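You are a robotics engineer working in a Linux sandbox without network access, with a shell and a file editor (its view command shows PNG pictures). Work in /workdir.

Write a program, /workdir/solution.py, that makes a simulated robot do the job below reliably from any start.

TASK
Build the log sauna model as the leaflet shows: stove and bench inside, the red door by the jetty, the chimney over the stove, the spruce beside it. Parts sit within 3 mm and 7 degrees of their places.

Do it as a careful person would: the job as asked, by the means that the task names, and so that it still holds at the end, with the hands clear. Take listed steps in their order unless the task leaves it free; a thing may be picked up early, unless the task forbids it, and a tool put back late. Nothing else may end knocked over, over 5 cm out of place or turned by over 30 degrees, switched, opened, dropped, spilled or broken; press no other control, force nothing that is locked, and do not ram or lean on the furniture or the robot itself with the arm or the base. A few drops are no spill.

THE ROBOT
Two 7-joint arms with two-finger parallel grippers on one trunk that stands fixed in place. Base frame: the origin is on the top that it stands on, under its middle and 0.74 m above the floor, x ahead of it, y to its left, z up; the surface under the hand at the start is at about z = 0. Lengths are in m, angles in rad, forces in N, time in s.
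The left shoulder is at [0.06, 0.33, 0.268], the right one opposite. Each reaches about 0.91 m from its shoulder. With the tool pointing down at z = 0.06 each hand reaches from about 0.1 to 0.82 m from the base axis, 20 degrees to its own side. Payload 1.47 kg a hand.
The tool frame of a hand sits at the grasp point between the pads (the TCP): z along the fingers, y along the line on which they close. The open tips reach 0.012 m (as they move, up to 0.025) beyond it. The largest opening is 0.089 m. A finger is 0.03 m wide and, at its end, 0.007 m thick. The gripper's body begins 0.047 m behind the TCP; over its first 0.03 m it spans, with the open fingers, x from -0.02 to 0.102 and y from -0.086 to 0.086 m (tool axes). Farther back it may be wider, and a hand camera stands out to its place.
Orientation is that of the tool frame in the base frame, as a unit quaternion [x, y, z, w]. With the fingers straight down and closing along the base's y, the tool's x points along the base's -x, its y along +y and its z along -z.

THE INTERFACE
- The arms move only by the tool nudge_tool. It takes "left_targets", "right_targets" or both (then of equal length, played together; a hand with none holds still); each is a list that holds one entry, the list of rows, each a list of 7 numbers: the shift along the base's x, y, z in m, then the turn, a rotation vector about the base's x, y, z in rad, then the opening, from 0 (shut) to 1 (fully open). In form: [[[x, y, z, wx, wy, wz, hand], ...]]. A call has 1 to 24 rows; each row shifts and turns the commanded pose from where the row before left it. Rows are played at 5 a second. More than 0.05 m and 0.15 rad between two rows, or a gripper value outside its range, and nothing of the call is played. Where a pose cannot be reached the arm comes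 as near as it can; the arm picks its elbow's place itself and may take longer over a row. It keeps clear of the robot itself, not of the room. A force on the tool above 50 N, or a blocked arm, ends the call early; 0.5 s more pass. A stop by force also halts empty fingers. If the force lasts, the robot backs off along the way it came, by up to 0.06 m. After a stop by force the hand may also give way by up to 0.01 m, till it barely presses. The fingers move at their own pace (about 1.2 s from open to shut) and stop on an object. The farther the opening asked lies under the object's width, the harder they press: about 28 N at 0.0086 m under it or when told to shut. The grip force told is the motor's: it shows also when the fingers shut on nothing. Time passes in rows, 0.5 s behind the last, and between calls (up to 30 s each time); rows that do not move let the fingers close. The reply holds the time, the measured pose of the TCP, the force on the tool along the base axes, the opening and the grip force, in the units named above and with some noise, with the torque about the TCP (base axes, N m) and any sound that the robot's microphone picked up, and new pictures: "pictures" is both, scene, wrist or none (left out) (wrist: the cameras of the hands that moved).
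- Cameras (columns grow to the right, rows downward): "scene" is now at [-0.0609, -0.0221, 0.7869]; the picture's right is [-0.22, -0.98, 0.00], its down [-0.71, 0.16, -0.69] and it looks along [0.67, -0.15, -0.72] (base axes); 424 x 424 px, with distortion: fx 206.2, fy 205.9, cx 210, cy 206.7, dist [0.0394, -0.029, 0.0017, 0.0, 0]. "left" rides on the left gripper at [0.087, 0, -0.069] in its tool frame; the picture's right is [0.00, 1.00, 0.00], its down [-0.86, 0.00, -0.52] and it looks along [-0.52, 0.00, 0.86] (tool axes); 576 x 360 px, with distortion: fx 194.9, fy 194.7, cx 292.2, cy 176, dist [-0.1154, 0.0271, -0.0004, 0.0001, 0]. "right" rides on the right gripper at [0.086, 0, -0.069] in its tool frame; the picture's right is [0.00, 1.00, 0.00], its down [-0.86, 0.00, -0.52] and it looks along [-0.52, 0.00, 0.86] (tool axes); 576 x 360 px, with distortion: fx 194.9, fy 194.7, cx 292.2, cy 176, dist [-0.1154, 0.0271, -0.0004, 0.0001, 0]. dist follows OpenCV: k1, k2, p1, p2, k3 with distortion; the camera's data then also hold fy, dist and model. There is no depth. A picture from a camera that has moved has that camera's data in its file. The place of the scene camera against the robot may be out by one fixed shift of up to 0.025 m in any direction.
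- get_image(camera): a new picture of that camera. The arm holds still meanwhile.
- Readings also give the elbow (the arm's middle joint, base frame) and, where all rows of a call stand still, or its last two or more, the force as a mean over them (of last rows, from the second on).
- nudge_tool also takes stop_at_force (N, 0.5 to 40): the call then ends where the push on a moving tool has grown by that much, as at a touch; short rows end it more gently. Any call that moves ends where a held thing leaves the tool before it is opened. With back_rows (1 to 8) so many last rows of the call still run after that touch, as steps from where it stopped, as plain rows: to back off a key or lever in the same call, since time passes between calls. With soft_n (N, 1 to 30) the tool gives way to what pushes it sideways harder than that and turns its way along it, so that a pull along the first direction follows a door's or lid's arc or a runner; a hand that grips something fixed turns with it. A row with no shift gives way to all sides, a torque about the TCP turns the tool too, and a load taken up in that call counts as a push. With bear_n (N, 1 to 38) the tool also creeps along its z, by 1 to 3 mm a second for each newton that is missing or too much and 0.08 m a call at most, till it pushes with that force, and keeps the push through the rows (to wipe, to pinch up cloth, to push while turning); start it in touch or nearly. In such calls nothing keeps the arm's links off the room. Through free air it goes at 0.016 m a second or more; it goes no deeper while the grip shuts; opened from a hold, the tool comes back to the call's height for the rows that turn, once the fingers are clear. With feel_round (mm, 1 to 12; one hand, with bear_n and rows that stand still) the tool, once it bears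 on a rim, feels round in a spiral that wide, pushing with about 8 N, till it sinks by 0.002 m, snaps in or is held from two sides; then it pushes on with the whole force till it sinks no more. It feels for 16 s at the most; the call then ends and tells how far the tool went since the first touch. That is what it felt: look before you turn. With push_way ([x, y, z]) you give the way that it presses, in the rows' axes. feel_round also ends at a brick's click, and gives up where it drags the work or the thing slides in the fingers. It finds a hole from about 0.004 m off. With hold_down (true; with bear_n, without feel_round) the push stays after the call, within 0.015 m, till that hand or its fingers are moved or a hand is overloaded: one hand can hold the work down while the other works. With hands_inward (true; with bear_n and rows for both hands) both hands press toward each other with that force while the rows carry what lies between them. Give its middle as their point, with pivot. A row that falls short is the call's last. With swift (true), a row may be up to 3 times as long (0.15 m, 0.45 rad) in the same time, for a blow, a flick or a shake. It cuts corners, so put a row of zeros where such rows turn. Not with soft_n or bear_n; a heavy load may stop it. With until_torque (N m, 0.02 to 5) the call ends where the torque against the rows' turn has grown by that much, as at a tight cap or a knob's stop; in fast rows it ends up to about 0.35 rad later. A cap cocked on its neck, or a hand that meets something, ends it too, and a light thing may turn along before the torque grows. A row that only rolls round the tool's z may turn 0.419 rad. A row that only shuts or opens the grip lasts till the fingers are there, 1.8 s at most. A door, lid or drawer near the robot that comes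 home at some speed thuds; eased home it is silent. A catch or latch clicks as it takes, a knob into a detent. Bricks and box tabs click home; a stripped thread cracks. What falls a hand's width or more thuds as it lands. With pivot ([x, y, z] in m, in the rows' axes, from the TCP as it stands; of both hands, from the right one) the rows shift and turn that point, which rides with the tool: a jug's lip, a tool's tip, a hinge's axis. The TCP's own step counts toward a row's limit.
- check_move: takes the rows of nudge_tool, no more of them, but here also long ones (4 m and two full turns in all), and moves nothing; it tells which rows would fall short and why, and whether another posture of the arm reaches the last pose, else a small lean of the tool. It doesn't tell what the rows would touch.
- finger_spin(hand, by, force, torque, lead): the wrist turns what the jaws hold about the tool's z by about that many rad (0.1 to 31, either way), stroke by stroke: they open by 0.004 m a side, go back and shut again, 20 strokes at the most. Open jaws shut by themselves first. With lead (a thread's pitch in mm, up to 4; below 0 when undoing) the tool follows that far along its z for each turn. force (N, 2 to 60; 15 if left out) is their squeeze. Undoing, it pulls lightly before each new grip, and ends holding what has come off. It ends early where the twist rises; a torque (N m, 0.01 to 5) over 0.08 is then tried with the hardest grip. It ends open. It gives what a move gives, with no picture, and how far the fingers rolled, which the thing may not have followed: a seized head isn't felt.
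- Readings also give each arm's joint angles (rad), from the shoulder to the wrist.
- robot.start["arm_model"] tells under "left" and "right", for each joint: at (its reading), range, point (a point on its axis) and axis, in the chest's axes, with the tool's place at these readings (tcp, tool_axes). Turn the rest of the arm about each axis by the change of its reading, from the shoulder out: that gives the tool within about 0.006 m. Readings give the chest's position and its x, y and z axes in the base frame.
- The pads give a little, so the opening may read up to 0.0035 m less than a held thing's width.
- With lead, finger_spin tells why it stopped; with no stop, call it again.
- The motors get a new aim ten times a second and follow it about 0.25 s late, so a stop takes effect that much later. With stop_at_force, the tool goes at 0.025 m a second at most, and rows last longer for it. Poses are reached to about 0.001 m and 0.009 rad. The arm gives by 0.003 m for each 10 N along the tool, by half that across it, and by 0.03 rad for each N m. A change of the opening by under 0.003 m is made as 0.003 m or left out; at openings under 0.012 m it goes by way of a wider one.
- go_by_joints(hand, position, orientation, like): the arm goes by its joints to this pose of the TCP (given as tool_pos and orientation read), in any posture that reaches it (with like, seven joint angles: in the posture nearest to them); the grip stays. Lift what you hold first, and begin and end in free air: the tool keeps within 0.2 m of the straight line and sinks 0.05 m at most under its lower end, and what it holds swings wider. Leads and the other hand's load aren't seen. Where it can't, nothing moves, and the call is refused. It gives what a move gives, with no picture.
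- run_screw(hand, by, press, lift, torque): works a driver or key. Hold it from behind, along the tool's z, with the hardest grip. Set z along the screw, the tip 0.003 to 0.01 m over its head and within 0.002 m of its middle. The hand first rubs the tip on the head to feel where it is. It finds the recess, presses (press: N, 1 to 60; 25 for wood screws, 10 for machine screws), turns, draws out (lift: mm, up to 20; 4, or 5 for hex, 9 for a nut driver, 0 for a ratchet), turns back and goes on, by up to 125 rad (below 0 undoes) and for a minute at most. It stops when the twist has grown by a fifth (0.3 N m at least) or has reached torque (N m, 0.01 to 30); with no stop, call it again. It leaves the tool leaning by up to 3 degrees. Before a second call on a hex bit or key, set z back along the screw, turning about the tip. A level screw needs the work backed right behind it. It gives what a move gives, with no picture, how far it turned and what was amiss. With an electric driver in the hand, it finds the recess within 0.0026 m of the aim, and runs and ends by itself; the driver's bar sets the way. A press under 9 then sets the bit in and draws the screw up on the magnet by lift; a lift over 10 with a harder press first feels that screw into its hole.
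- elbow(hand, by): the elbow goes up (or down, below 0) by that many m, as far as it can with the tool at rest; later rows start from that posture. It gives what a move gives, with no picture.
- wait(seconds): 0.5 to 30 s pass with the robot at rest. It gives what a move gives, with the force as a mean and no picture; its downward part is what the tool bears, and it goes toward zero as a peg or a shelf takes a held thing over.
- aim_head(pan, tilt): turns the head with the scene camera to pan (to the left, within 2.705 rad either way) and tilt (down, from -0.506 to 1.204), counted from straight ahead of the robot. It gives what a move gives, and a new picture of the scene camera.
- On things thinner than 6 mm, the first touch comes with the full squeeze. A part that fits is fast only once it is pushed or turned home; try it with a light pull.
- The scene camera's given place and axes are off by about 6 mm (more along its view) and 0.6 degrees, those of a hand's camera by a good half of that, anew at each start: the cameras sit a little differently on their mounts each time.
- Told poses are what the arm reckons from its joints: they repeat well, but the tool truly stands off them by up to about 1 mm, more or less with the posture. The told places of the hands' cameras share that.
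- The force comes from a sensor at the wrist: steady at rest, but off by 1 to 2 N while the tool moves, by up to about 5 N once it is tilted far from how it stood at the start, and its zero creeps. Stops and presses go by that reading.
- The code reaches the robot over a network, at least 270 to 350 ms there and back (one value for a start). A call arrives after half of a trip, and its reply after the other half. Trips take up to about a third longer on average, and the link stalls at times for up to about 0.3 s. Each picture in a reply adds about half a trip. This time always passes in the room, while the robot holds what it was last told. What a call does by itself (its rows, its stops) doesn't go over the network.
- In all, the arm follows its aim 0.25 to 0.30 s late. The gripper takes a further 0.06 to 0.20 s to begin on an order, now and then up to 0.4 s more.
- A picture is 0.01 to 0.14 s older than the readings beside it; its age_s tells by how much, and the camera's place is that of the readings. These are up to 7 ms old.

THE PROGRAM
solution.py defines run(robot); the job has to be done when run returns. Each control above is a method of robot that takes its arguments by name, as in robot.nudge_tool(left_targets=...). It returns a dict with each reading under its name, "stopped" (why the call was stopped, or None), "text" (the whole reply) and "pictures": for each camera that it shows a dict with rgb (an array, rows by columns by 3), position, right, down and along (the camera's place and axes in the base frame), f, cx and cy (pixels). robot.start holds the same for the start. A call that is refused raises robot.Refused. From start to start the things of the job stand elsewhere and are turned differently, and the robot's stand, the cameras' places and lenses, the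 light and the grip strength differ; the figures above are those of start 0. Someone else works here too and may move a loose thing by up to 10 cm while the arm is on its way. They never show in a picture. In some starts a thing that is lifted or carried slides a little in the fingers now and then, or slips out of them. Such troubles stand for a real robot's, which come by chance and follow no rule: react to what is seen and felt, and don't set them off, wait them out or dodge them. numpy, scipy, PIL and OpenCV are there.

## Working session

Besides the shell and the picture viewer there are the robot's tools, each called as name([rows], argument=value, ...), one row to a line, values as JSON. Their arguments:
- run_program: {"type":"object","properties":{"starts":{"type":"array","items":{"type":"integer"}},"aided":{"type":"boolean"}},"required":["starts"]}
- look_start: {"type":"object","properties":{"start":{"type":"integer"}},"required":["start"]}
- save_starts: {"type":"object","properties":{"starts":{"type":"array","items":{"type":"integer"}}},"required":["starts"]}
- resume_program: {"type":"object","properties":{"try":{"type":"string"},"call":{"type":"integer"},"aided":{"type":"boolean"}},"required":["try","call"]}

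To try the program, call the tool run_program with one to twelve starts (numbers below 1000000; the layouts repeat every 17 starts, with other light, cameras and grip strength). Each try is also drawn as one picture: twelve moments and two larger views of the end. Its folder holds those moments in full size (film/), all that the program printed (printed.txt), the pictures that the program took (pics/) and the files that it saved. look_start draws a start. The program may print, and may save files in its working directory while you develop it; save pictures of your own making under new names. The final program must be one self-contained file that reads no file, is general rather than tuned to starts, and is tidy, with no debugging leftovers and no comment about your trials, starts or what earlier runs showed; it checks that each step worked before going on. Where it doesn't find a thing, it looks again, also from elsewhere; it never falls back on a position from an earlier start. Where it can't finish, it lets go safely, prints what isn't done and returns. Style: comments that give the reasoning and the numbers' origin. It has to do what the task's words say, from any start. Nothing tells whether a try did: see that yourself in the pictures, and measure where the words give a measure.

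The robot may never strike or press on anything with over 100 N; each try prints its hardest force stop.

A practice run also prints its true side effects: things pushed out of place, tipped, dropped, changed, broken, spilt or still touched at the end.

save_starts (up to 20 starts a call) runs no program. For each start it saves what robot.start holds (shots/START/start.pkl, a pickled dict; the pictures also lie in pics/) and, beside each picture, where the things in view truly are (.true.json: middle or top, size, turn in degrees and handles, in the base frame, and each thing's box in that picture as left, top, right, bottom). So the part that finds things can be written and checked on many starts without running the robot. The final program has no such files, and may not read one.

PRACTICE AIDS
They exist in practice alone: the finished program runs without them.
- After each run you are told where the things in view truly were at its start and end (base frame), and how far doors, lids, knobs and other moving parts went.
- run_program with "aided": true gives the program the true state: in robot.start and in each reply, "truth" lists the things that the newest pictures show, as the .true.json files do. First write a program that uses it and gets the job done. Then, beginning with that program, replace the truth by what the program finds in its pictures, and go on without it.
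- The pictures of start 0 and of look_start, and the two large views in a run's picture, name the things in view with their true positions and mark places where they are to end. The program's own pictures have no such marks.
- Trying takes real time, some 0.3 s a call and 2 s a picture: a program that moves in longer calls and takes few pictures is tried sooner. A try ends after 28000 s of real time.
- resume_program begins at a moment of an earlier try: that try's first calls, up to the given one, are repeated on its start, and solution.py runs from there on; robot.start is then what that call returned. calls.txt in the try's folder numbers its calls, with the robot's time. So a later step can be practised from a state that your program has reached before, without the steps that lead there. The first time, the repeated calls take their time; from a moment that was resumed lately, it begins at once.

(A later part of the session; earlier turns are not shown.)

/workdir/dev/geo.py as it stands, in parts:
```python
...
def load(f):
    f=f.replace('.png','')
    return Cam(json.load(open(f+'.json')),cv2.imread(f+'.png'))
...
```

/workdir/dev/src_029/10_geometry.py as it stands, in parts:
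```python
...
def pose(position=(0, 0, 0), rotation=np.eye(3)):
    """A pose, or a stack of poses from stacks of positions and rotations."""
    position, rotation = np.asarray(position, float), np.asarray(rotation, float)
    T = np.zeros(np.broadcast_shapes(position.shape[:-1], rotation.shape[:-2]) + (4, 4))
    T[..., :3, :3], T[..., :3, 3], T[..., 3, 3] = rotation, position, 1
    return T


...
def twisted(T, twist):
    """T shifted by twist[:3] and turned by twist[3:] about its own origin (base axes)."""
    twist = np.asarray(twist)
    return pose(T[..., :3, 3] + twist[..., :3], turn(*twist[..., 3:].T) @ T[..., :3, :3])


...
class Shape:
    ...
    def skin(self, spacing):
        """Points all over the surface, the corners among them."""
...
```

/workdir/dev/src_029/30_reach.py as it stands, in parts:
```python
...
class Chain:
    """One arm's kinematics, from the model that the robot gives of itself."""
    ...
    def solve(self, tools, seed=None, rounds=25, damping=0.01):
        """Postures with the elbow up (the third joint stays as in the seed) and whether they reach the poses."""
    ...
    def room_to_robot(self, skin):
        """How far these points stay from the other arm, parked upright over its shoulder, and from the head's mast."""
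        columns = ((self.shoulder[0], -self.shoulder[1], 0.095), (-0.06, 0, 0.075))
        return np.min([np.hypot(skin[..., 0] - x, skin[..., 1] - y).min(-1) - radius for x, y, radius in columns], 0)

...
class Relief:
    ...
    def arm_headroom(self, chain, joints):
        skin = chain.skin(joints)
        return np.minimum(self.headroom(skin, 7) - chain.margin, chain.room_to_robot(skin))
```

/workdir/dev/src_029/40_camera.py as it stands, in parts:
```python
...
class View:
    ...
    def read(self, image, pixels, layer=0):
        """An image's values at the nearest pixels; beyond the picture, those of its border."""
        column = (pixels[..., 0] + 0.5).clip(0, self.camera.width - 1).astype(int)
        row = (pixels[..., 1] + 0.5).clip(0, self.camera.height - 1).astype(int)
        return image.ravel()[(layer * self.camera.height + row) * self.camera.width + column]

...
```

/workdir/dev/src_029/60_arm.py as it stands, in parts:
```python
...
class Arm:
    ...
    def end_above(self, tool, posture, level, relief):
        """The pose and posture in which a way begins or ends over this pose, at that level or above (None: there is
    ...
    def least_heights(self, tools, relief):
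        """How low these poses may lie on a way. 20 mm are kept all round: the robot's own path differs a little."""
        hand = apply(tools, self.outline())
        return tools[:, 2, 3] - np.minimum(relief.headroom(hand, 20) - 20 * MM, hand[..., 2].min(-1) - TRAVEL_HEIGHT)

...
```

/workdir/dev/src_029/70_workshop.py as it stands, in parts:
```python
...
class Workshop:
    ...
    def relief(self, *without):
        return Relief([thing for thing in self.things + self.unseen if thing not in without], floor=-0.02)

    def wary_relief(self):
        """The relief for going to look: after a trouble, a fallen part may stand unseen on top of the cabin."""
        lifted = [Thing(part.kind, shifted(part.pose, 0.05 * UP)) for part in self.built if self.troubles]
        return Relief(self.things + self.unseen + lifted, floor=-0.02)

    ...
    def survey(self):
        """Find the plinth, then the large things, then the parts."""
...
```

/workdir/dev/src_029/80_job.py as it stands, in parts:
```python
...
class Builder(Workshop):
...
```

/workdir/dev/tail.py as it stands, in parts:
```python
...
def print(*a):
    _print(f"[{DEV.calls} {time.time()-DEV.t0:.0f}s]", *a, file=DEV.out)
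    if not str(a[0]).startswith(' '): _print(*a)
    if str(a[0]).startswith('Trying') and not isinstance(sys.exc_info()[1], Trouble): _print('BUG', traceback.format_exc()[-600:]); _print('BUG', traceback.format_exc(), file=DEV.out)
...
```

```bash
cd /workdir && cat src/70_workshop.py
```

```text
# ---------------------------------------------------------------------------
# What lies where, and the looking that keeps this true
# ---------------------------------------------------------------------------

STEPS = building_steps()
KIT = [kind for kind, _ in STEPS]
LOGS = (DOOR_LOG, LONG_LOG)         # alike but for the red patch
MOVED_AT_MOST = 0.13                # someone may move a thing by 0.1 m
SURE_SUPPORT = 0.4                  # true poses get more than this in close pictures


def obstacle(solid):
    return Thing(Kind("obstacle", Shape([solid])), np.eye(4))


def redness(log, views):
    """From 1 where the pictures show a door's patch on the log to -1 where they show wood there."""
    door, votes = Thing(DOOR_LOG, log.pose), [0.0] * 5
    for view in views:
        patch = np.isin(painted(view, door), np.flatnonzero(door.shape.colours == "red")) & view.open_pixels
        votes.extend((view.likeness("red") - view.likeness("wood"))[patch])
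    return np.mean(votes)


class Workshop:
    def __init__(self, robot):
        self.arms = self.right, self.left = Arm(robot, "right"), Arm(robot, "left")
        self.plinth = None
        self.leaflet = None
        self.fixtures = []      # the table, the leaflet and the trays
        self.loose = []
        self.built = []         # these have .step, their number in STEPS, and .seat, their pose on the plinth
        self.unseen = []        # obstacles that stand for what has not been looked at
        self.sweeps = 0
        self.troubles = 0       # met in the present step; the more, the more choices are left to chance
        self.surveyed = self.stock_taken = False

    @property
    def things(self):
        return self.fixtures + [self.plinth] * (self.plinth is not None) + self.built + self.loose

    def relief(self, *without):
        return Relief([thing for thing in self.things + self.unseen if thing not in without], floor=-0.02)

    def wary_relief(self):
        """The relief for going to look: after a trouble, a fallen part may stand unseen on top of the cabin."""
        lifted = [Thing(part.kind, shifted(part.pose, 0.05 * UP)) for part in self.built if self.troubles]
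        return Relief(self.things + self.unseen + lifted, floor=-0.02)

    def search(self, views, *without):
        """A search in these pictures that knows all the other things that they may show."""
        return Search(views, [thing for thing in self.things if thing not in without and any(
            length(thing.middle - view.pose[:3, 3]) < thing.shape.radius + 0.4 for view in views)])

    def go(self, arm, goal, like=None, relief=None):
        """Take an arm to a pose, with the other one out of its way."""
        relief = relief or self.relief()
        for other in self.arms:
            if other is not arm:
                other.park(relief)
        arm.travel(goal, relief, like)

    def open_wide(self, arm):
        """Open an empty hand for a free view, after rising as far as the fingers need to swing out."""
        if not arm.load and arm.asked_opening < FULL_OPENING:
            room = self.relief().headroom(apply(arm.pose, np.vstack(hand_points(FULL_OPENING))), 6)
            if room < 5 * MM:
                arm.rise(8 * MM - room)
            arm.open_to(FULL_OPENING)

    def look_down(self, arm, x, y, z, pitch):
        """A wide picture from about there, or from as near to it as the arm gets with ease."""
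        way = np.array([x, y]) - arm.chain.shoulder[:2]
        nearer, higher = combinations(np.arange(6) * 0.04, (0, 0.04, 0.08))
        spots = arm.chain.shoulder[:2] + np.outer(min(length(way), 0.68) - nearer, unit(way))
        tools = hand_pose(np.c_[spots, z + higher], np.arctan2(way[1], way[0]) / 2, pitch)
        relief = self.wary_relief()
        costs = posture_costs(arm.chain, tools, relief) + (nearer + higher) / 0.015
        costs[relief.headroom(apply(tools, arm.outline()), 12) < 0.025] += 20
        self.open_wide(arm)
        self.go(arm, tools[costs.argmin()], relief=relief)
        view = arm.look()
        if arm.camera.white is None:
            arm.camera.balance(view)
        return view

    def look_at(self, point, distance, earlier=(), arm=None):
        """A picture of a point from about that far beyond the fingers, from another side than the earlier ones."""
        relief, seen, choices = self.wary_relief(), self.relief(), []
        yaw, lean, extra = combinations(np.arange(16) * np.pi / 8, (0, 0.3, 0.6, 0.9), (0, 0.03, 0.06, 0.1, 0.16, 0.25))
        for viewer in [arm] if arm else self.arms:
            outward = unit((point - viewer.chain.shoulder) * [1, 1, 0])
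            tools = (pose(point, turn(*np.outer(np.cross(outward, UP), lean))) @ hand_pose(np.zeros(3), yaw)
                     @ pose(np.outer(distance + extra, -Z) - 0.025 * X))
            eyes = (tools @ CAMERA_MOUNT)[:, :3, 3]
            costs = posture_costs(viewer.chain, tools, relief) + extra / 0.04 + viewer.reluctance
            costs += np.random.default_rng(self.troubles).uniform(0, self.troubles, len(costs))
            for view in earlier:
                costs += 6 * np.exp(-(length(unit(eyes - point) - unit(view.pose[:3, 3] - point)) / 0.5) ** 2)
            sight = np.linspace(eyes, point + 0.04 * unit(eyes - point), 30, axis=1)
            costs[seen.headroom(sight, 4) < 0] += 5
            outline = np.vstack([viewer.outline(), *hand_points(FULL_OPENING)])
            costs[relief.headroom(apply(tools, outline), 12) < 0.025] = np.inf
            choices.append((costs.min(), viewer, tools[costs.argmin()]))
        cost, arm, tool = min(choices, key=lambda choice: choice[0])
        if np.isinf(cost):
            raise Trouble("no place to look from")
        if len(choices) > 1:
            self.calibrate(arm)
        self.open_wide(arm)
        self.go(arm, tool, relief=relief)
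        return arm.look()

    def calibrate(self, arm):
        """Find how the camera sits on the hand, from pictures of the plinth taken from three sides and
        from afar. That the plinth lies flat on the table fixes the rest."""
        if arm.calibrated:
            return
        views = [self.look_down(arm, 0.52, self.plinth.middle[1] + 0.6 * arm.chain.shoulder[1], 0.33, 0.15)]
        for _ in range(3):
            views.append(self.look_at(self.plinth.middle, 0.13, views[1:], arm))
        model = self.model()
        for reaches in ((12, 10, 8, 6, 4), (4, 3, 3, 2, 2, 1.5, 1.5)):
            agreed = refine({model: doubt(10, 0.001, 0.01, 3)}, views, self.fixtures + self.loose, arm.camera, reaches)
        arm.calibrated = agreed[model] > 0.5
        if not arm.calibrated:
            arm.camera.correction = np.eye(4)
            self.find_plinth()
            raise Trouble("the plinth was not where it had been seen")
        self.move_plinth(model.pose)

    def model(self):
        """The plinth with what is built on it, as one thing."""
        solids = [Solid(apply(part.seat, solid.corners) / MM, solid.colour)
                  for part in self.built for solid in part.shape.solids]
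        return Thing(Kind("model", Shape(PLINTH.shape.solids + solids, 3 * MM)) if solids else PLINTH, self.plinth.pose)

    def move_plinth(self, place):
        self.plinth.pose = place
        for part in self.built:
            part.pose = place @ part.seat

    def find_plinth(self):
        kind, views = self.model().kind if self.built else PLINTH, []
        holding = [arm for arm in self.arms if arm.load]
        for y in (-0.15, -0.42, -0.7, 0.15, 0.45):
            arm = holding[0] if holding else self.right if y < 0 else self.left
            views.append(self.look_down(arm, 0.52, y, 0.33, 0.15))
            # A fallen part may cover much of the cabin, so in the end less will do.
            least = LEAST_SUPPORT if self.built and len(views) == 5 else 0.3
            found = Search(views).find([kind], ((0.35, 0.7), (-0.8, 0.6)), least) if len(views) > 1 else []
            if found:
                self.plinth = Thing(PLINTH, found[0].pose)
                return self.move_plinth(found[0].pose)
        raise Trouble("the plinth is not to be seen")

    def sweep(self):
        """Overlapping pictures of the work area, each time from other places."""
        views, shift = [], (0.0, 0.06, -0.03, 0.03)[self.sweeps % 4]
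        for k, y in enumerate(self.plinth.middle[1] + shift + np.arange(-0.5, 0.45, 0.115), self.sweeps):
            arm = self.right if y < 0.17 else self.left
            self.calibrate(arm)
            # In turn straight down on the far row, and back toward the leaflet's foot.
            views.append(self.look_down(arm, *((0.45, y, 0.19, 0.0) if k % 2 else (0.56, y, 0.21, 0.4))))
        self.sweeps += 1
        return views

    def survey(self):
        """Find the plinth, then the large things, then the parts."""
        # Till they have been seen: a leaflet anywhere in front of the robot, and parts all over the table.
        any_leaflet = obstacle(prism([(160, 0), (160, 265), (195, 265), (350, 0)], -750, 450, "white", axis=1))
        self.unseen = [any_leaflet, obstacle(box(300, 800, -1100, 900, 0, 90, "white"))]
        self.find_plinth()
        views, y = self.sweep(), self.plinth.middle[1]
        search = Search(views, [self.plinth] + self.built)
        table = search.find_table(self.plinth.middle)
        leaflet = search.find([LEAFLET], ((0.15, 0.35), (y - 0.35, y + 0.25)))
        self.leaflet = leaflet[0] if leaflet else None
        trays = (search.find([NARROW_TRAY], ((0.42, 0.65), (y, y + 0.45)))
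                 + search.find([WIDE_TRAY], ((0.42, 0.65), (y - 0.5, y))))
        for tray in trays:
            # Its rim is 4 mm wide, and the rim's one edge is easily taken for the other.
            starts = shifted(tray.pose, 4 * MM * np.array(list(itertools.product((0, -1, 1), (0, -1, 1), [0]))))
            best_fit(tray, starts, doubt(2, 0.001, 0.001, 1), search.nearest_views(tray))
        self.fixtures, self.loose = [table] + leaflet + trays, []
        # Other things, up to 90 mm high, stand beyond the work area.
        self.unseen = [any_leaflet] * (not leaflet) + [obstacle(box(100, 850, y / MM + 560, 1000, 0, 100, "white"))]
        self.find_missing(views)
        self.surveyed, self.stock_taken = True, False

    def find_leaflet(self):
        middle = self.leaflet.middle
        views = [self.look_down(self.right, 0.47, middle[1] + aside, 0.22, 0.0) for aside in (0.15, -0.05)]
        found = self.search(views, self.leaflet).find([LEAFLET], around(middle, MOVED_AT_MOST))
        if not found:
            self.surveyed = False
            raise Trouble("the leaflet is not where it should be")
        self.leaflet.pose = found[0].pose

    def missing(self):
        """The kinds of the parts whose places are not known; all logs for the side walls count as long ones."""
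        kinds = [LONG_LOG if kind in LOGS else kind for kind in KIT]
        for part in self.loose + self.built + [arm.load for arm in self.arms if arm.load]:
            kinds.remove(LONG_LOG if part.kind in LOGS else part.kind)
        return kinds

    def find_missing(self, views):
        # Parts are laid out in front of the leaflet, but one that has fallen may have bounced past it.
        y, nearest = self.plinth.middle[1], 0.12 if self.surveyed else 0.27
        search, area = self.search(views), ((nearest, 0.77), (y - 0.6, y + 0.55))
        # Large things first: a piece of a long log looks like a short one, and the roof's shadow like the stove.
        # For the same reason, a long log is taken ahead of the short ones only if it fits well.
        for group in ([ROOF], [LONG_LOG], [LONG_LOG, GABLE, SHORT_LOG, BENCH], [SPRUCE], [CHIMNEY], [STOVE]):
            least = 0.6 if group == [LONG_LOG] else LEAST_SUPPORT
            for part in search.find([kind for kind in self.missing() if kind in group], area, least):
                self.note(part, search.nearest_views(part))

    def tell_doors(self):
        """The reddest of the loose logs are the door's."""
        doors = KIT.count(DOOR_LOG) - sum(part.kind is DOOR_LOG for part in self.built)
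        for log in sorted((part for part in self.loose if part.kind in LOGS), key=lambda log: -log.redness):
            log.kind = DOOR_LOG if doors > 0 and log.redness > -0.3 else LONG_LOG
            doors -= log.kind is DOOR_LOG

    def steps_open(self):
        return [step for step in range(len(STEPS)) if all(part.step != step for part in self.built)]

    def seats_near(self, part):
        """The poses within 10 mm of a part in which it would fill a place on the plinth."""
        seats = [seat for step in self.steps_open() if KIT[step] is part.kind
                 for seat in self.plinth.pose @ STEPS[step][1] @ part.kind.symmetries]
        middle = pose(part.shape.middle)
        return [seat for seat in seats if np.less(gap(seat @ middle, part.pose @ middle), (0.01, 0.3)).all()]

    def confirm(self, part, views):
        """Fit a loose part to close pictures, and tell whether they bear it out."""
        before, seats = part.pose, self.seats_near(part)
        if seats:
            # Among its likes its colour tells nothing: 0.7 of its edges then count as SURE_SUPPORT does elsewhere.
            agreed = best_fit(part, [before, *seats], doubt(1, 0.5, 1, 2), views, self.things)
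            part.support = agreed - 0.3 * part.kind.sharpness
        else:
            search = self.search(views, part)
            part.pose = shifted(before, -np.clip(search.afloat(part), -2 * MM, 2 * MM) * UP)
            if part.kind in (STOVE, CHIMNEY) and abs(part.pose[2, 2]) < 0.3:
                turn_right_way_round(part, views, search.known)
            part.support = search.support(part)
        if part.support < SURE_SUPPORT * part.kind.clarity:
            part.pose = before
            return False
        if part.kind in LOGS:
            part.redness = redness(part, views)
            self.tell_doors()
        return True

    def examine(self, part, views=()):
        """Settle a doubtful part by close pictures from three sides. If it is not there, look round about."""
        views, middle = list(views), part.middle
        part.examined += 1
        while len(views) < 3:
            views.append(self.look_at(middle, 0.06 + 0.4 * part.shape.radius, views))
        self.confirm(part, views)
        self.loose.remove(part)
        least = (SURE_SUPPORT - 0.1) * part.kind.clarity
        found = self.search(views).find([part.kind], around(middle, 0.025), least)
        best = max([part, *found], key=lambda thing: thing.support)
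        if best.kind in (*LOGS, SHORT_LOG) and not self.plinth.is_under(best.middle):
            best = self.long_or_short(best, views)
        if best.support < least:
            return self.find_near(part.kind, middle, views)
        best.examined = part.examined
        self.note(best, views)

    def long_or_short(self, log, views):
        """This log, or one of the other length if that fits clearly better: a short log in line with another part looks
        like a long one. If there is then one too many of that length, the least sure of them is looked for anew."""
        kind, alike = (LONG_LOG, LOGS) if log.kind is SHORT_LOG else (SHORT_LOG, (SHORT_LOG,))
        rivals = sorted((part for part in self.loose if part.kind in alike), key=lambda part: part.support)
        if kind in self.missing() or rivals:
            for log in self.search(views).find([kind], around(log.middle, 0.025), max(log.support + 0.1, GOOD_SUPPORT)):
                if kind not in self.missing():
                    self.loose.remove(rivals[0])
                self.stock_taken = False
        return log

    def find_near(self, kind, point, views=()):
        """Look for a part that has been moved from that point, or has fallen there."""
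        views, point = list(views), np.r_[point[:2], np.clip(self.relief().under(point[None], 20), 0, 0.08)]
        for _ in range(max(2, 3 - len(views))):
            views.append(self.look_at(point, 0.15, views[-2:]))
        for part in self.search(views).find([kind], around(point, MOVED_AT_MOST), (SURE_SUPPORT - 0.15) * kind.clarity):
            self.note(part, views)
        self.stock_taken = False

    def note(self, part, views):
        self.loose.append(part)
        if part.kind in LOGS:
            part.redness = redness(part, views)
            self.tell_doors()

    def take_stock(self):
        """Look again, also from elsewhere, till every part is known beyond doubt."""
        for sweeps_left in (2, 1, 0):
            for _ in range(2):
                for part in [part for part in self.loose if part.support < GOOD_SUPPORT and not part.examined]:
                    self.examine(part)
            if not (self.missing() and sweeps_left):
                break
            self.find_missing(self.sweep())
        self.stock_taken = True
```

save_starts(starts=[100,104])

```text
shots/100: start.pkl, pics/000_scene.true.json, pics/000_right.true.json, pics/000_left.true.json
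shots/104: start.pkl, pics/000_scene.true.json, pics/000_right.true.json, pics/000_left.true.json
```

```bash
cd /workdir && cat src/30_reach.py && cat dev/t10.py dev/load.py | head -120
```

```text
# ---------------------------------------------------------------------------
# Reach and room
# ---------------------------------------------------------------------------

def link_points(spacing, rollers, collar, top=1.0):
    """Points on the hull of rollers (x, z, from y, to y, radius) and a collar (x, z, radius), up to a height."""
    corners = [(u, y, w) for x, z, y0, y1, radius in rollers for u, w in circle(radius, 12, x, z) for y in (y0, y1)]
    corners += [(collar[0], *p) for p in circle(collar[2], 12, 0, collar[1])]
    points = Shape([Solid(corners, "white")]).skin(spacing * MM)
    return points[points[:, 2] < top].astype(np.float32)


# The links' hulls (mm, from pictures; x along the link, y along its hinge), each after the numbers of the
# joints that give its origin, its x and its y. The upper arm bulges to the left and the forearm to the right.
LINKS = ((0, 2, 1, link_points(13, [(0, 0, 40, 100, 50), (105, 0, -45, 100, 50)], (195, 0, 48), top=0.01)),
         (0, 2, 3, link_points(16, [(293, -52, 0, 70, 46)], (195, 0, 48), top=-0.01)),
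         (3, 4, 3, link_points(16, [(0, 0, -90, 0, 45), (110, 77, -90, 30, 42)], (200, 77, 42), top=0.03)),
         (4, 4, 5, link_points(28, [(0, 0, -90, 70, 44)], (-142, 0, 42))),
         (5, 6, 5, link_points(28, [(0, 0, -45, 70, 44), (0, 76, -42, 42, 44)], (97, 76, 44))))


class Chain:
    """One arm's kinematics, from the model that the robot gives of itself."""

    def __init__(self, start, side):
        model = start["arm_model"][side]
        chest = pose(start["chest position"], np.transpose(start["chest axes"]))
        self.at = np.array(model["at"])
        self.points = apply(chest, model["point"])
        self.axes = unit(np.array(model["axis"]) @ chest[:3, :3].T)
        self.tool = chest @ pose(model["tcp"], Rotation.from_matrix(np.transpose(model["tool_axes"])).as_matrix())
        self.shoulder = self.points[0]
        self.sense = np.sign(self.axes[0, 2])       # the left arm counts its odd joints the other way
        # Plans stay off the joints' ends, where the arm swings its elbow down to go on,
        # and off the straight elbow (0.4 rad), where it cannot follow a row.
        self.low, self.high = np.array(model["range"]).T + [[0.3], [-0.3]]
        self.low[3] = 0.6
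        self.margin = 8 * MM        # the links touch things 4 mm before their hulls here do
        self.refused = np.zeros((0, 7))     # postures that the robot would not take

    def forward(self, joints):
        """Tool poses, and each joint's point and axis, for a stack of postures."""
        rotation, shift, points, axes = np.eye(3)[None], np.zeros((len(joints), 3)), [], []
        for point, axis, angle in zip(self.points, self.axes, (joints - self.at).T[..., None, None]):
            points.append(rotation @ point + shift)
            axes.append(np.broadcast_to(rotation @ axis, shift.shape))
            cross = np.cross(np.eye(3), axis)
            rotation = rotation @ (np.eye(3) + np.sin(angle) * cross + (1 - np.cos(angle)) * (cross @ cross))
            shift = points[-1] - rotation @ point
        return pose(shift, rotation) @ self.tool, np.stack(points, 1), np.stack(axes, 1)

    def jacobians(self, joints):
        """Tool poses, and the tool's twist for a turn of each joint. A turn of 1 rad counts like a shift of 0.3 m."""
        tools, points, axes = self.forward(joints)
        return tools, np.concatenate([np.cross(axes, tools[:, None, :3, 3] - points), 0.3 * axes], 2)

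    def agility(self, joints):
        """How well the tool can go in its worst direction. This falls to 0 with shoulder and wrist both straight."""
        return np.linalg.svd(self.jacobians(joints)[1], compute_uv=False)[:, -1]

    def solve(self, tools, seed=None, rounds=25, damping=0.01):
        """Postures with the elbow up (the third joint stays as in the seed) and whether they reach the poses."""
        joints = self.rough_postures(tools) if seed is None else np.array(seed, float)
        busy = np.arange(len(tools))
        for _ in range(rounds):
            reached, jacobian = self.jacobians(joints[busy])
            error = twist_between(reached, tools[busy]) * [1, 1, 1, 0.3, 0.3, 0.3]
            jacobian[:, 2] = 0
            damped = jacobian.transpose(0, 2, 1) @ jacobian + damping ** 2 * np.eye(6)
            step = (jacobian @ np.linalg.solve(damped, error[..., None]))[..., 0]
            joints[busy] += step / np.maximum(1, np.abs(step).max(1, keepdims=True) / 0.5)
            joints[:, 3] = np.maximum(joints[:, 3], 0.5)
            busy = busy[length(error) > 0.5 * MM]
            if not len(busy):
                break
        joints[:, 6] = (joints[:, 6] + np.pi) % (2 * np.pi) - np.pi
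        reaches = ((joints > self.low) & (joints < self.high)).all(1)
        reaches[busy] = False
        return joints, reaches

    def rough_postures(self, tools):
        """A half-bent arm that faces each pose's wrist, with the hand rolled to suit."""
        way = apply(tools, [[0, 0, -0.25]])[:, 0] - self.shoulder
        joints = np.tile([0, 0.3, 0, 1.6, 0, 1.2, 0], (len(tools), 1))
        heading = np.arctan2(way[:, 1], way[:, 0])
        # Turned to the right, the shoulder's bulge would face the leaflet: there the third joint takes a share.
        share = 0.7 * np.clip(heading + 0.15, -1, 0)
        joints[:, 0], joints[:, 2] = self.sense * (heading - share), self.sense * share
        roll = Rotation.from_matrix((inverse(self.forward(joints)[0]) @ tools)[:, :3, :3]).as_quat()
        joints[:, 6] = self.sense * 2 * np.arctan(roll[:, 2] / (roll[:, 3] + 1e-12))
        return joints

    def skin(self, joints):
        """Points on the arm's links, for a stack of postures."""
        _, points, axes = self.forward(joints)
        frames = ((points[:, origin], self.sense * axes[:, along], axes[:, hinge], link)
                  for origin, along, hinge, link in LINKS)
        return np.concatenate([apply(pose(origin, np.stack([x, y, np.cross(x, y)], -1)).astype(np.float32), link)
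                               for origin, x, y, link in frames], 1)

    def room_to_robot(self, skin):
        """How far these points stay from the other arm, parked upright over its shoulder, and from the head's mast."""
        columns = ((self.shoulder[0], -self.shoulder[1], 0.095), (-0.06, 0, 0.075))
        return np.min([np.hypot(skin[..., 0] - x, skin[..., 1] - y).min(-1) - radius for x, y, radius in columns], 0)

    def distrust(self, joints):
        """A cost for postures like those that the robot has refused."""
        return 10 * np.exp(-(length(joints[:, None, :6] - self.refused[:, :6]) / 0.3) ** 2).sum(1)


class Relief:
    """A height map of the table and what stands on it, with cells of 1 mm. A pose that is free
    in such a map can also be reached from straight above, which is how the hands come and go."""

    def __init__(self, things, area=((0.1, 0.85), (-1.2, 1.0)), floor=0.0):
        self.corner, self.floor = np.array(area)[:, 0], floor
        self.height = np.full(np.rint(np.ptp(area, axis=1) / MM).astype(int), floor, np.float32)
        self.widened = {0: self.height}
        for thing in things:
            self.add(thing)

    def add(self, thing):
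        self.widened = {0: self.height}
        for solid in thing.shape.solids:
            self.add_solid(solid, thing.pose)

    def add_solid(self, solid, place):
        (i0, i1), (j0, j1) = ((cells.min(), cells.max() + 1) for cells in self.cells(apply(place, solid.corners)))
        x, y = np.ogrid[i0:i1, j0:j1]
        x, y = x * MM + self.corner[0], y * MM + self.corner[1]
        top, bottom = np.inf, -np.inf
        for a, b, c, d in solid.planes @ inverse(place):
            z = -(a * x + b * y + d) / (c + 1e-12)
            top, bottom = (np.minimum(top, z), bottom) if c + 1e-12 > 0 else (top, np.maximum(bottom, z))
        window = self.height[i0:i1, j0:j1]
        np.maximum(window, np.where(top >= bottom, top, self.floor), out=window, casting="unsafe")

    def cells(self, points):
        return [((points[..., k] - corner) / MM + 0.5).clip(0, size - 1).astype(int)
                for k, (corner, size) in enumerate(zip(self.corner.tolist(), self.height.shape))]

    def under(self, points, margin=0):
        """The greatest height within so many mm of each point."""
        if margin not in self.widened:
            disc = cv2.getStructuringElement(cv2.MORPH_ELLIPSE if margin < 8 else cv2.MORPH_RECT, (2 * margin + 1,) * 2)
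            self.widened[margin] = cv2.dilate(self.height, disc)
        i, j = self.cells(points)
        return self.widened[margin].ravel()[i * self.height.shape[1] + j]

    def headroom(self, points, margin):
        """For each set of points, how far it could sink with that margin to the sides."""
        return (points[..., 2] - self.under(points, margin)).min(-1)

    def let_down(self, shape, place, pivot):
        """The pose in which a thing comes to rest if its weight acts at the pivot: it may lean on a tray's edge."""
        for _ in range(3):
            points = apply(place, shape.skin(4 * MM))
            centre = apply(place, shape.middle) + pivot
            lifts = np.c_[np.ones(len(points)), (points - centre)[:, :2]]
            lift, slope_x, slope_y = linprog([1, 0, 0], -lifts, points[:, 2] - self.under(points),
                                             bounds=[(None, None), (-0.15, 0.15), (-0.15, 0.15)]).x
            place = twisted(pose(centre), [0, 0, lift, slope_y, -slope_x, 0]) @ pose(-centre) @ place
        return place

    def arm_headroom(self, chain, joints):
        skin = chain.skin(joints)
        return np.minimum(self.headroom(skin, 7) - chain.margin, chain.room_to_robot(skin))


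exec(open('/workdir/dev/load.py').read())
KINDS={k.name:k for k in list(NAMES.values())+[LEAFLET,*TRAYS]}
def world(s):
    th,c=pickle.load(open(f'/workdir/dev/world{s}.pkl','rb'))
    table=Thing(Kind("table", Shape([Solid(c/MM,'white')]), [], [-Z]), np.eye(4))
    out=[]
    for n,p,su in th:
        t=Thing(KINDS[n],p); t.support=su; out.append(t)
    return table,out
if __name__=='__main__':
  for s in map(int,sys.argv[1:]):
    st,cams,vs,P=balanced(s); tb,th=world(s); y=P.middle[1]
    S=Search(vs,[tb]+[t for t in th if t.kind is not STOVE]); t0=time.time()
    f=S.find([STOVE],((0.29,0.76),(y-0.6,y+0.48)))
    tr=[(t['centre'],t['yaw'],t['tilt']) for t in st['truth'] if 'stove' in t['name']]
    print(s,[(round(t.support,2),show(t)) for t in f],tr,round(time.time()-t0),flush=True)
    pickle.dump(([(t.kind.name,t.pose,getattr(t,'support',1)) for t in S.known if t is not tb],tb.shape.corners),open(f'/workdir/dev/world{s}.pkl','wb'))
import glob,pickle,time,sys,os
for _f in sorted(glob.glob('/workdir/src/*.py')): exec(compile(open(_f).read(),_f,'exec'))
np.set_printoptions(precision=3,suppress=True,linewidth=170)
def tile(ims,out,W=1900):
    rows=[];cur=[];x=0
    for im in ims:
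        im=im[:,:W]
        if x+im.shape[1]>W: rows.append(cur);cur=[];x=0
        cur.append(im);x+=im.shape[1]
    rows.append(cur); o=[]; W=max(sum(i.shape[1] for i in r) for r in rows)
    for r in rows:
        h=max(i.shape[0] for i in r); a=np.zeros((h,W,3),'u1'); x=0
        for i in r: a[:i.shape[0],x:x+i.shape[1]]=i; x+=i.shape[1]
        o.append(a)
    cv2.imwrite(out,np.vstack(o))
STARTS=(17,18,19,20,22,23,24,26,28,29,32,33)
def data(s,run='010'):
    d=pickle.load(open(f'/workdir/runs/{run}_start{s}/snaps.pkl','rb'))
    cams={h:Camera(d['start']['pictures'][h]) for h in ('left','right')}
    vs=[]
    for x in d['snaps']:
        v=View(cams[x['hand']],x['pic'],x['r'][x['hand']+'_opening']); v.tag=x['tag']; v.hand=x['hand']; v.r=x['r']; vs.append(v)
    return d['start'],cams,vs
def overlay(v,things,sc=2,roi=None,gain=1.2,only=None):
    if roi=='auto':
        uv=np.vstack([v.camera.project(apply(t.seen_from(v),t.shape.corners)) for t in (only or things)]); lo=np.clip(uv.min(0)-8,0,[560,340]).astype(int); hi=np.clip(uv.max(0)+8,lo+10,[575,359]).astype(int)
    elif roi is None: lo,hi=np.array([0,0]),np.array([576,360])
    else: lo,hi=np.array(roi[:2]),np.array(roi[2:])
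    im=np.clip(v.rgb[...,::-1]*gain,0,255); im[~v.open_pixels,2]+=40
    im=cv2.resize(np.clip(im[lo[1]:hi[1],lo[0]:hi[0]],0,255).astype('u1'),None,fx=sc,fy=sc,interpolation=cv2.INTER_CUBIC)
    for t in things:
        i=visible_edges(v,t,things)
        for u in (v.camera.project(apply(t.seen_from(v),t.shape.edges.point[i]))-lo+.5)*sc-.5: cv2.circle(im,tuple(np.round(u*16).astype(int)),int(6+2*min(sc,4)),(255,255,0),-1,cv2.LINE_AA,4)
    return im
def tw(T): return twist_between(np.eye(4),T)*1000
NAMES={'sauna plinth':PLINTH,'door log':DOOR_LOG,'long log':LONG_LOG,'short log':SHORT_LOG,'model gable':GABLE,'model roof':ROOF,'model stove':STOVE,'model sauna bench':BENCH,'model chimney':CHIMNEY,'model spruce':SPRUCE}
def calibrated(s):
    st,cams,vs=data(s)
    t=[t for t in st['truth'] if 'plinth' in t['name']][0]
    P=Thing(PLINTH,PLINTH.resting(-Z,*t['centre'][:2],t['yaw']*DEG,0)); f=f'/workdir/dev/cal{s}.pkl'
    if os.path.exists(f): P.pose,c=pickle.load(open(f,'rb'))
    else:
        c={}
        for h in ('left','right'):
            V=[v for v in vs if v.hand==h and length(v.pose[:3,3]-P.middle)<0.42]
            if not any(v.tag=='plinth' for v in V): continue
            refine({P:doubt(10,0.001,0.01,3)},V,camera=cams[h],reaches=(12,10,8,6,4))
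            refine({P:doubt(10,0.001,0.01,3)},V,camera=cams[h],reaches=(4,3,3,2,2,1.5,1.5)); c[h]=cams[h].correction
        pickle.dump((P.pose,c),open(f,'wb'))
    for h in c: cams[h].correction=c[h]
    return st,cams,[v for v in vs if v.hand in c],P
def true_things(st):
    out=[]
    for t in st['truth']:
        if t.get('tilt') or 'plinth' in t['name']: continue
        k=NAMES[t['name']]; g=0.009 if t['foot_top_z'][0]>0.004 else 0
        out.append(Thing(k,k.resting(-Z,*t['centre'][:2],t['yaw']*DEG,g)))
    return out
def balanced(s):
    st,cams,vs,P=calibrated(s)
    for h in cams:
        hv=[v for v in vs if v.hand==h and v.tag=='high']
        if hv: cams[h].balance(hv[0] if h=='right' else hv[-1])
    return st,cams,vs,P
def show(t): return f"{t.kind.name} {np.round(t.middle*1000).astype(int).tolist()} yaw {np.arctan2(t.pose[1,0],t.pose[0,0])/DEG:.0f} tilt {np.arccos(np.clip(t.pose[2,2],-1,1))/DEG:.0f}"
class _R: pass
def restore(run,state):
    r=_R(); r.start=pickle.load(open(f'/workdir/runs/{run}/start.pkl','rb')); j=Builder(r)
    kinds={k.name:k for k in globals().values() if isinstance(k,Kind)}
    def f(x):
        k=kinds.get(x['kind']) or Kind(x['kind'],Shape([Solid(x['corners']/MM,'white')]),[],[-Z])
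        t=Thing(k,x['pose']); vars(t).update({a:b for a,b in x.items() if a not in('kind','corners')}); return t
    d=state if isinstance(state,dict) else pickle.load(open(f'/workdir/runs/{run}/state{state:04d}.pkl','rb'))
    j.plinth=d['plinth'] and f(d['plinth']); vars(j).update(d.get('flags',{}))
    for n in ('fixtures','loose','built','unseen'): setattr(j,n,[f(x) for x in d[n]])
    for a,x in zip(j.arms,d['arms']):
        vars(a).update({k:v for k,v in x.items() if k not in('load','correction','white')})
        a.load=x['load'] and f(x['load']); a.camera.correction,a.camera.white=x['correction'],x['white']
    return j
def looks(run,lo,hi=None):
    """(job state at the last look, views)"""
    L=[pickle.load(open(f,'rb')) for f in sorted(glob.glob(f'/workdir/runs/{run}/look*.pkl')) if lo<=int(f[-8:-4])<=(hi or lo)]
    j=restore(run,L[-1]['state']); V=[]
    for l in L:
        v=View(getattr(j,l['side']).camera,l['pic'],l['opening']); v.call,v.truth,v.by=l['call'],l['truth'],l['by']; V.append(v)
    return j,V
def crop(v,c,r=40,sc=4,things=(),gain=1.4):
    u=v.project(np.array(c,float)).astype(int); lo=np.clip(u-r,0,[576-2*r,360-2*r])
    return overlay(v,list(things),sc,(*lo,*(lo+2*r)),gain)
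```

```bash
cd /workdir && cat > dev/fake.py <<'E'
exec(open('/workdir/dev/load.py').read())
class Stop(BaseException): pass
class Fake:
    """kinematic robot: goes where told; stops at the first picture"""
    class Refused(Exception): pass
    def __init__(s,start):
        s.start=start; s.state={k:v for k,v in start.items()}; s.ch={h:Chain(start,h) for h in('left','right')}; s.n=0; s.log=[]
    def set(s,h,q,T):
        s.state[h+'_joint angles']=list(q); s.state[h+'_tool_pos']=list(T[:3,3]); s.state[h+'_orientation']=list(Rotation.from_matrix(T[:3,:3]).as_quat())
    def go_by_joints(s,hand,position,orientation,like):
        T=pose(position,Rotation.from_quat(orientation).as_matrix()); s.set(hand,like,T); s.log.append(('go',hand,np.round(position,3)))
        return {**s.state,'stopped':None}
    def nudge_tool(s,pictures=None,**k):
        if pictures: raise Stop
        for h in('left','right'):
            if h+'_targets' in k:
                T=pose(s.state[h+'_tool_pos'],Rotation.from_quat(s.state[h+'_orientation']).as_matrix())
                for r in k[h+'_targets'][0]: T=twisted(T,np.array(r[:6]))
                q=s.ch[h].solve(T[None],[s.state[h+'_joint angles']])[0][0]; s.set(h,q,T); s.log.append(('nudge',h,T[:3,3].round(3)))
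        return {**s.state,'stopped':None}
E
cat > dev/t9.py <<'E'
exec(open('/workdir/dev/fake.py').read())
import traceback
st=pickle.load(open('/workdir/shots/100/start.pkl','rb'))
for h in('left','right'): print(h,st[h+'_tool_pos'],st[h+'_joint angles'],st[h+'_elbow'])
r=Fake(st); b=Builder(r)
try: b.survey()
except Stop: print('ok')
except Trouble: traceback.print_exc()
print(r.log)
arm=b.right; relief=b.wary_relief()
print('room',relief.arm_headroom(arm.chain,arm.joints[None]), arm.chain.room_to_robot(arm.chain.skin(arm.joints[None])))
print(arm.chain.low,arm.chain.high)
print(arm.least_heights(arm.pose[None],relief))
for lv in np.arange(0.2,0.45,0.025): print(lv,arm.end_above(arm.pose,arm.joints,lv,relief))
E
OMP_NUM_THREADS=1 python dev/t9.py 2>&1 | tail -60; ls shots | wc -l
```

```text
    views.append(self.look_down(arm, 0.52, y, 0.33, 0.15))
                 ~~~~~~~~~~~~~~^^^^^^^^^^^^^^^^^^^^^^^^^^
  File "/workdir/src/70_workshop.py", line 81, in look_down
    self.go(arm, tools[costs.argmin()], relief=relief)
    ~~~~~~~^^^^^^^^^^^^^^^^^^^^^^^^^^^^^^^^^^^^^^^^^^^
  File "/workdir/src/70_workshop.py", line 61, in go
    arm.travel(goal, relief, like)
    ~~~~~~~~~~^^^^^^^^^^^^^^^^^^^^
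  File "/workdir/src/60_arm.py", line 208, in travel
    (above_start, above_goal), way = self.way_to(goal, relief, like, attempt)
                                     ~~~~~~~~~~~^^^^^^^^^^^^^^^^^^^^^^^^^^^^^
  File "/workdir/src/60_arm.py", line 165, in way_to
    raise Trouble("there is no clear way for the arm")
Trouble: there is no clear way for the arm
left [0.3873, -0.056, 0.3129] [0.742, 0.093, 0.133, 1.688, -0.012, 1.363, -2.265] [0.114, 0.2721, 0.555]
right [0.2229, -0.8201, 0.2164] [-0.593, 0.211, -0.709, 1.873, 0.154, 1.112, 1.78] [0.1239, -0.415, 0.5461]
[('go', 'left', array([0.511, 0.484, 0.332])), ('go', 'left', array([0.307, 0.719, 0.33 ]))]
room [-0.009] [0.213]
[-2.754 -1.725 -2.754  0.6   -2.754 -1.358 -2.754] [2.754 1.759 2.754 2.859 2.754 2.807 2.754]
[0.297]
0.2 (array([[-1.   ,  0.   ,  0.   ,  0.223],
       [ 0.   ,  1.   ,  0.   , -0.82 ],
       [ 0.   ,  0.   , -1.   ,  0.216],
       [ 0.   ,  0.   ,  0.   ,  1.   ]]), array([-0.594,  0.212, -0.709,  1.872,  0.154,  1.112,  1.781]))
0.225 (array([[-1.   ,  0.   ,  0.   ,  0.223],
       [ 0.   ,  1.   ,  0.   , -0.82 ],
       [ 0.   ,  0.   , -1.   ,  0.225],
       [ 0.   ,  0.   ,  0.   ,  1.   ]]), array([-0.595,  0.204, -0.709,  1.856,  0.146,  1.134,  1.786]))
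0.25 (array([[-1.   ,  0.   ,  0.   ,  0.223],
       [ 0.   ,  1.   ,  0.   , -0.82 ],
       [ 0.   ,  0.   , -1.   ,  0.25 ],
       [ 0.   ,  0.   ,  0.   ,  1.   ]]), array([-0.595,  0.183, -0.709,  1.804,  0.128,  1.2  ,  1.799]))
0.275 (array([[-1.   ,  0.   ,  0.   ,  0.223],
       [ 0.   ,  1.   ,  0.   , -0.82 ],
       [ 0.   ,  0.   , -1.   ,  0.275],
       [ 0.   ,  0.   ,  0.   ,  1.   ]]), array([-0.597,  0.17 , -0.709,  1.746,  0.115,  1.268,  1.808]))
0.3 (array([[-1.   ,  0.   ,  0.   ,  0.223],
       [ 0.   ,  1.   ,  0.   , -0.82 ],
       [ 0.   ,  0.   , -1.   ,  0.3  ],
       [ 0.   ,  0.   ,  0.   ,  1.   ]]), array([-0.602,  0.164, -0.709,  1.68 ,  0.109,  1.338,  1.812]))
0.32499999999999996 (array([[-1.   ,  0.   ,  0.   ,  0.223],
       [ 0.   ,  1.   ,  0.   , -0.82 ],
       [ 0.   ,  0.   , -1.   ,  0.325],
       [ 0.   ,  0.   ,  0.   ,  1.   ]]), array([-0.609,  0.166, -0.709,  1.607,  0.109,  1.41 ,  1.813]))
0.35 (array([[-1.   ,  0.   ,  0.   ,  0.223],
       [ 0.   ,  1.   ,  0.   , -0.82 ],
       [ 0.   ,  0.   , -1.   ,  0.35 ],
       [ 0.   ,  0.   ,  0.   ,  1.   ]]), array([-0.62 ,  0.176, -0.709,  1.524,  0.114,  1.484,  1.81 ]))
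0.375 (array([[-1.   ,  0.   ,  0.   ,  0.223],
       [ 0.   ,  1.   ,  0.   , -0.82 ],
       [ 0.   ,  0.   , -1.   ,  0.375],
       [ 0.   ,  0.   ,  0.   ,  1.   ]]), array([-0.637,  0.195, -0.709,  1.431,  0.126,  1.562,  1.804]))
0.39999999999999997 (array([[-1.   ,  0.   ,  0.   ,  0.223],
       [ 0.   ,  1.   ,  0.   , -0.82 ],
       [ 0.   ,  0.   , -1.   ,  0.4  ],
       [ 0.   ,  0.   ,  0.   ,  1.   ]]), array([-0.662,  0.224, -0.709,  1.326,  0.145,  1.644,  1.794]))
0.42499999999999993 (array([[-1.   ,  0.   ,  0.   ,  0.223],
       [ 0.   ,  1.   ,  0.   , -0.82 ],
       [ 0.   ,  0.   , -1.   ,  0.425],
       [ 0.   ,  0.   ,  0.   ,  1.   ]]), array([-0.698,  0.265, -0.709,  1.202,  0.173,  1.734,  1.781]))
19
```

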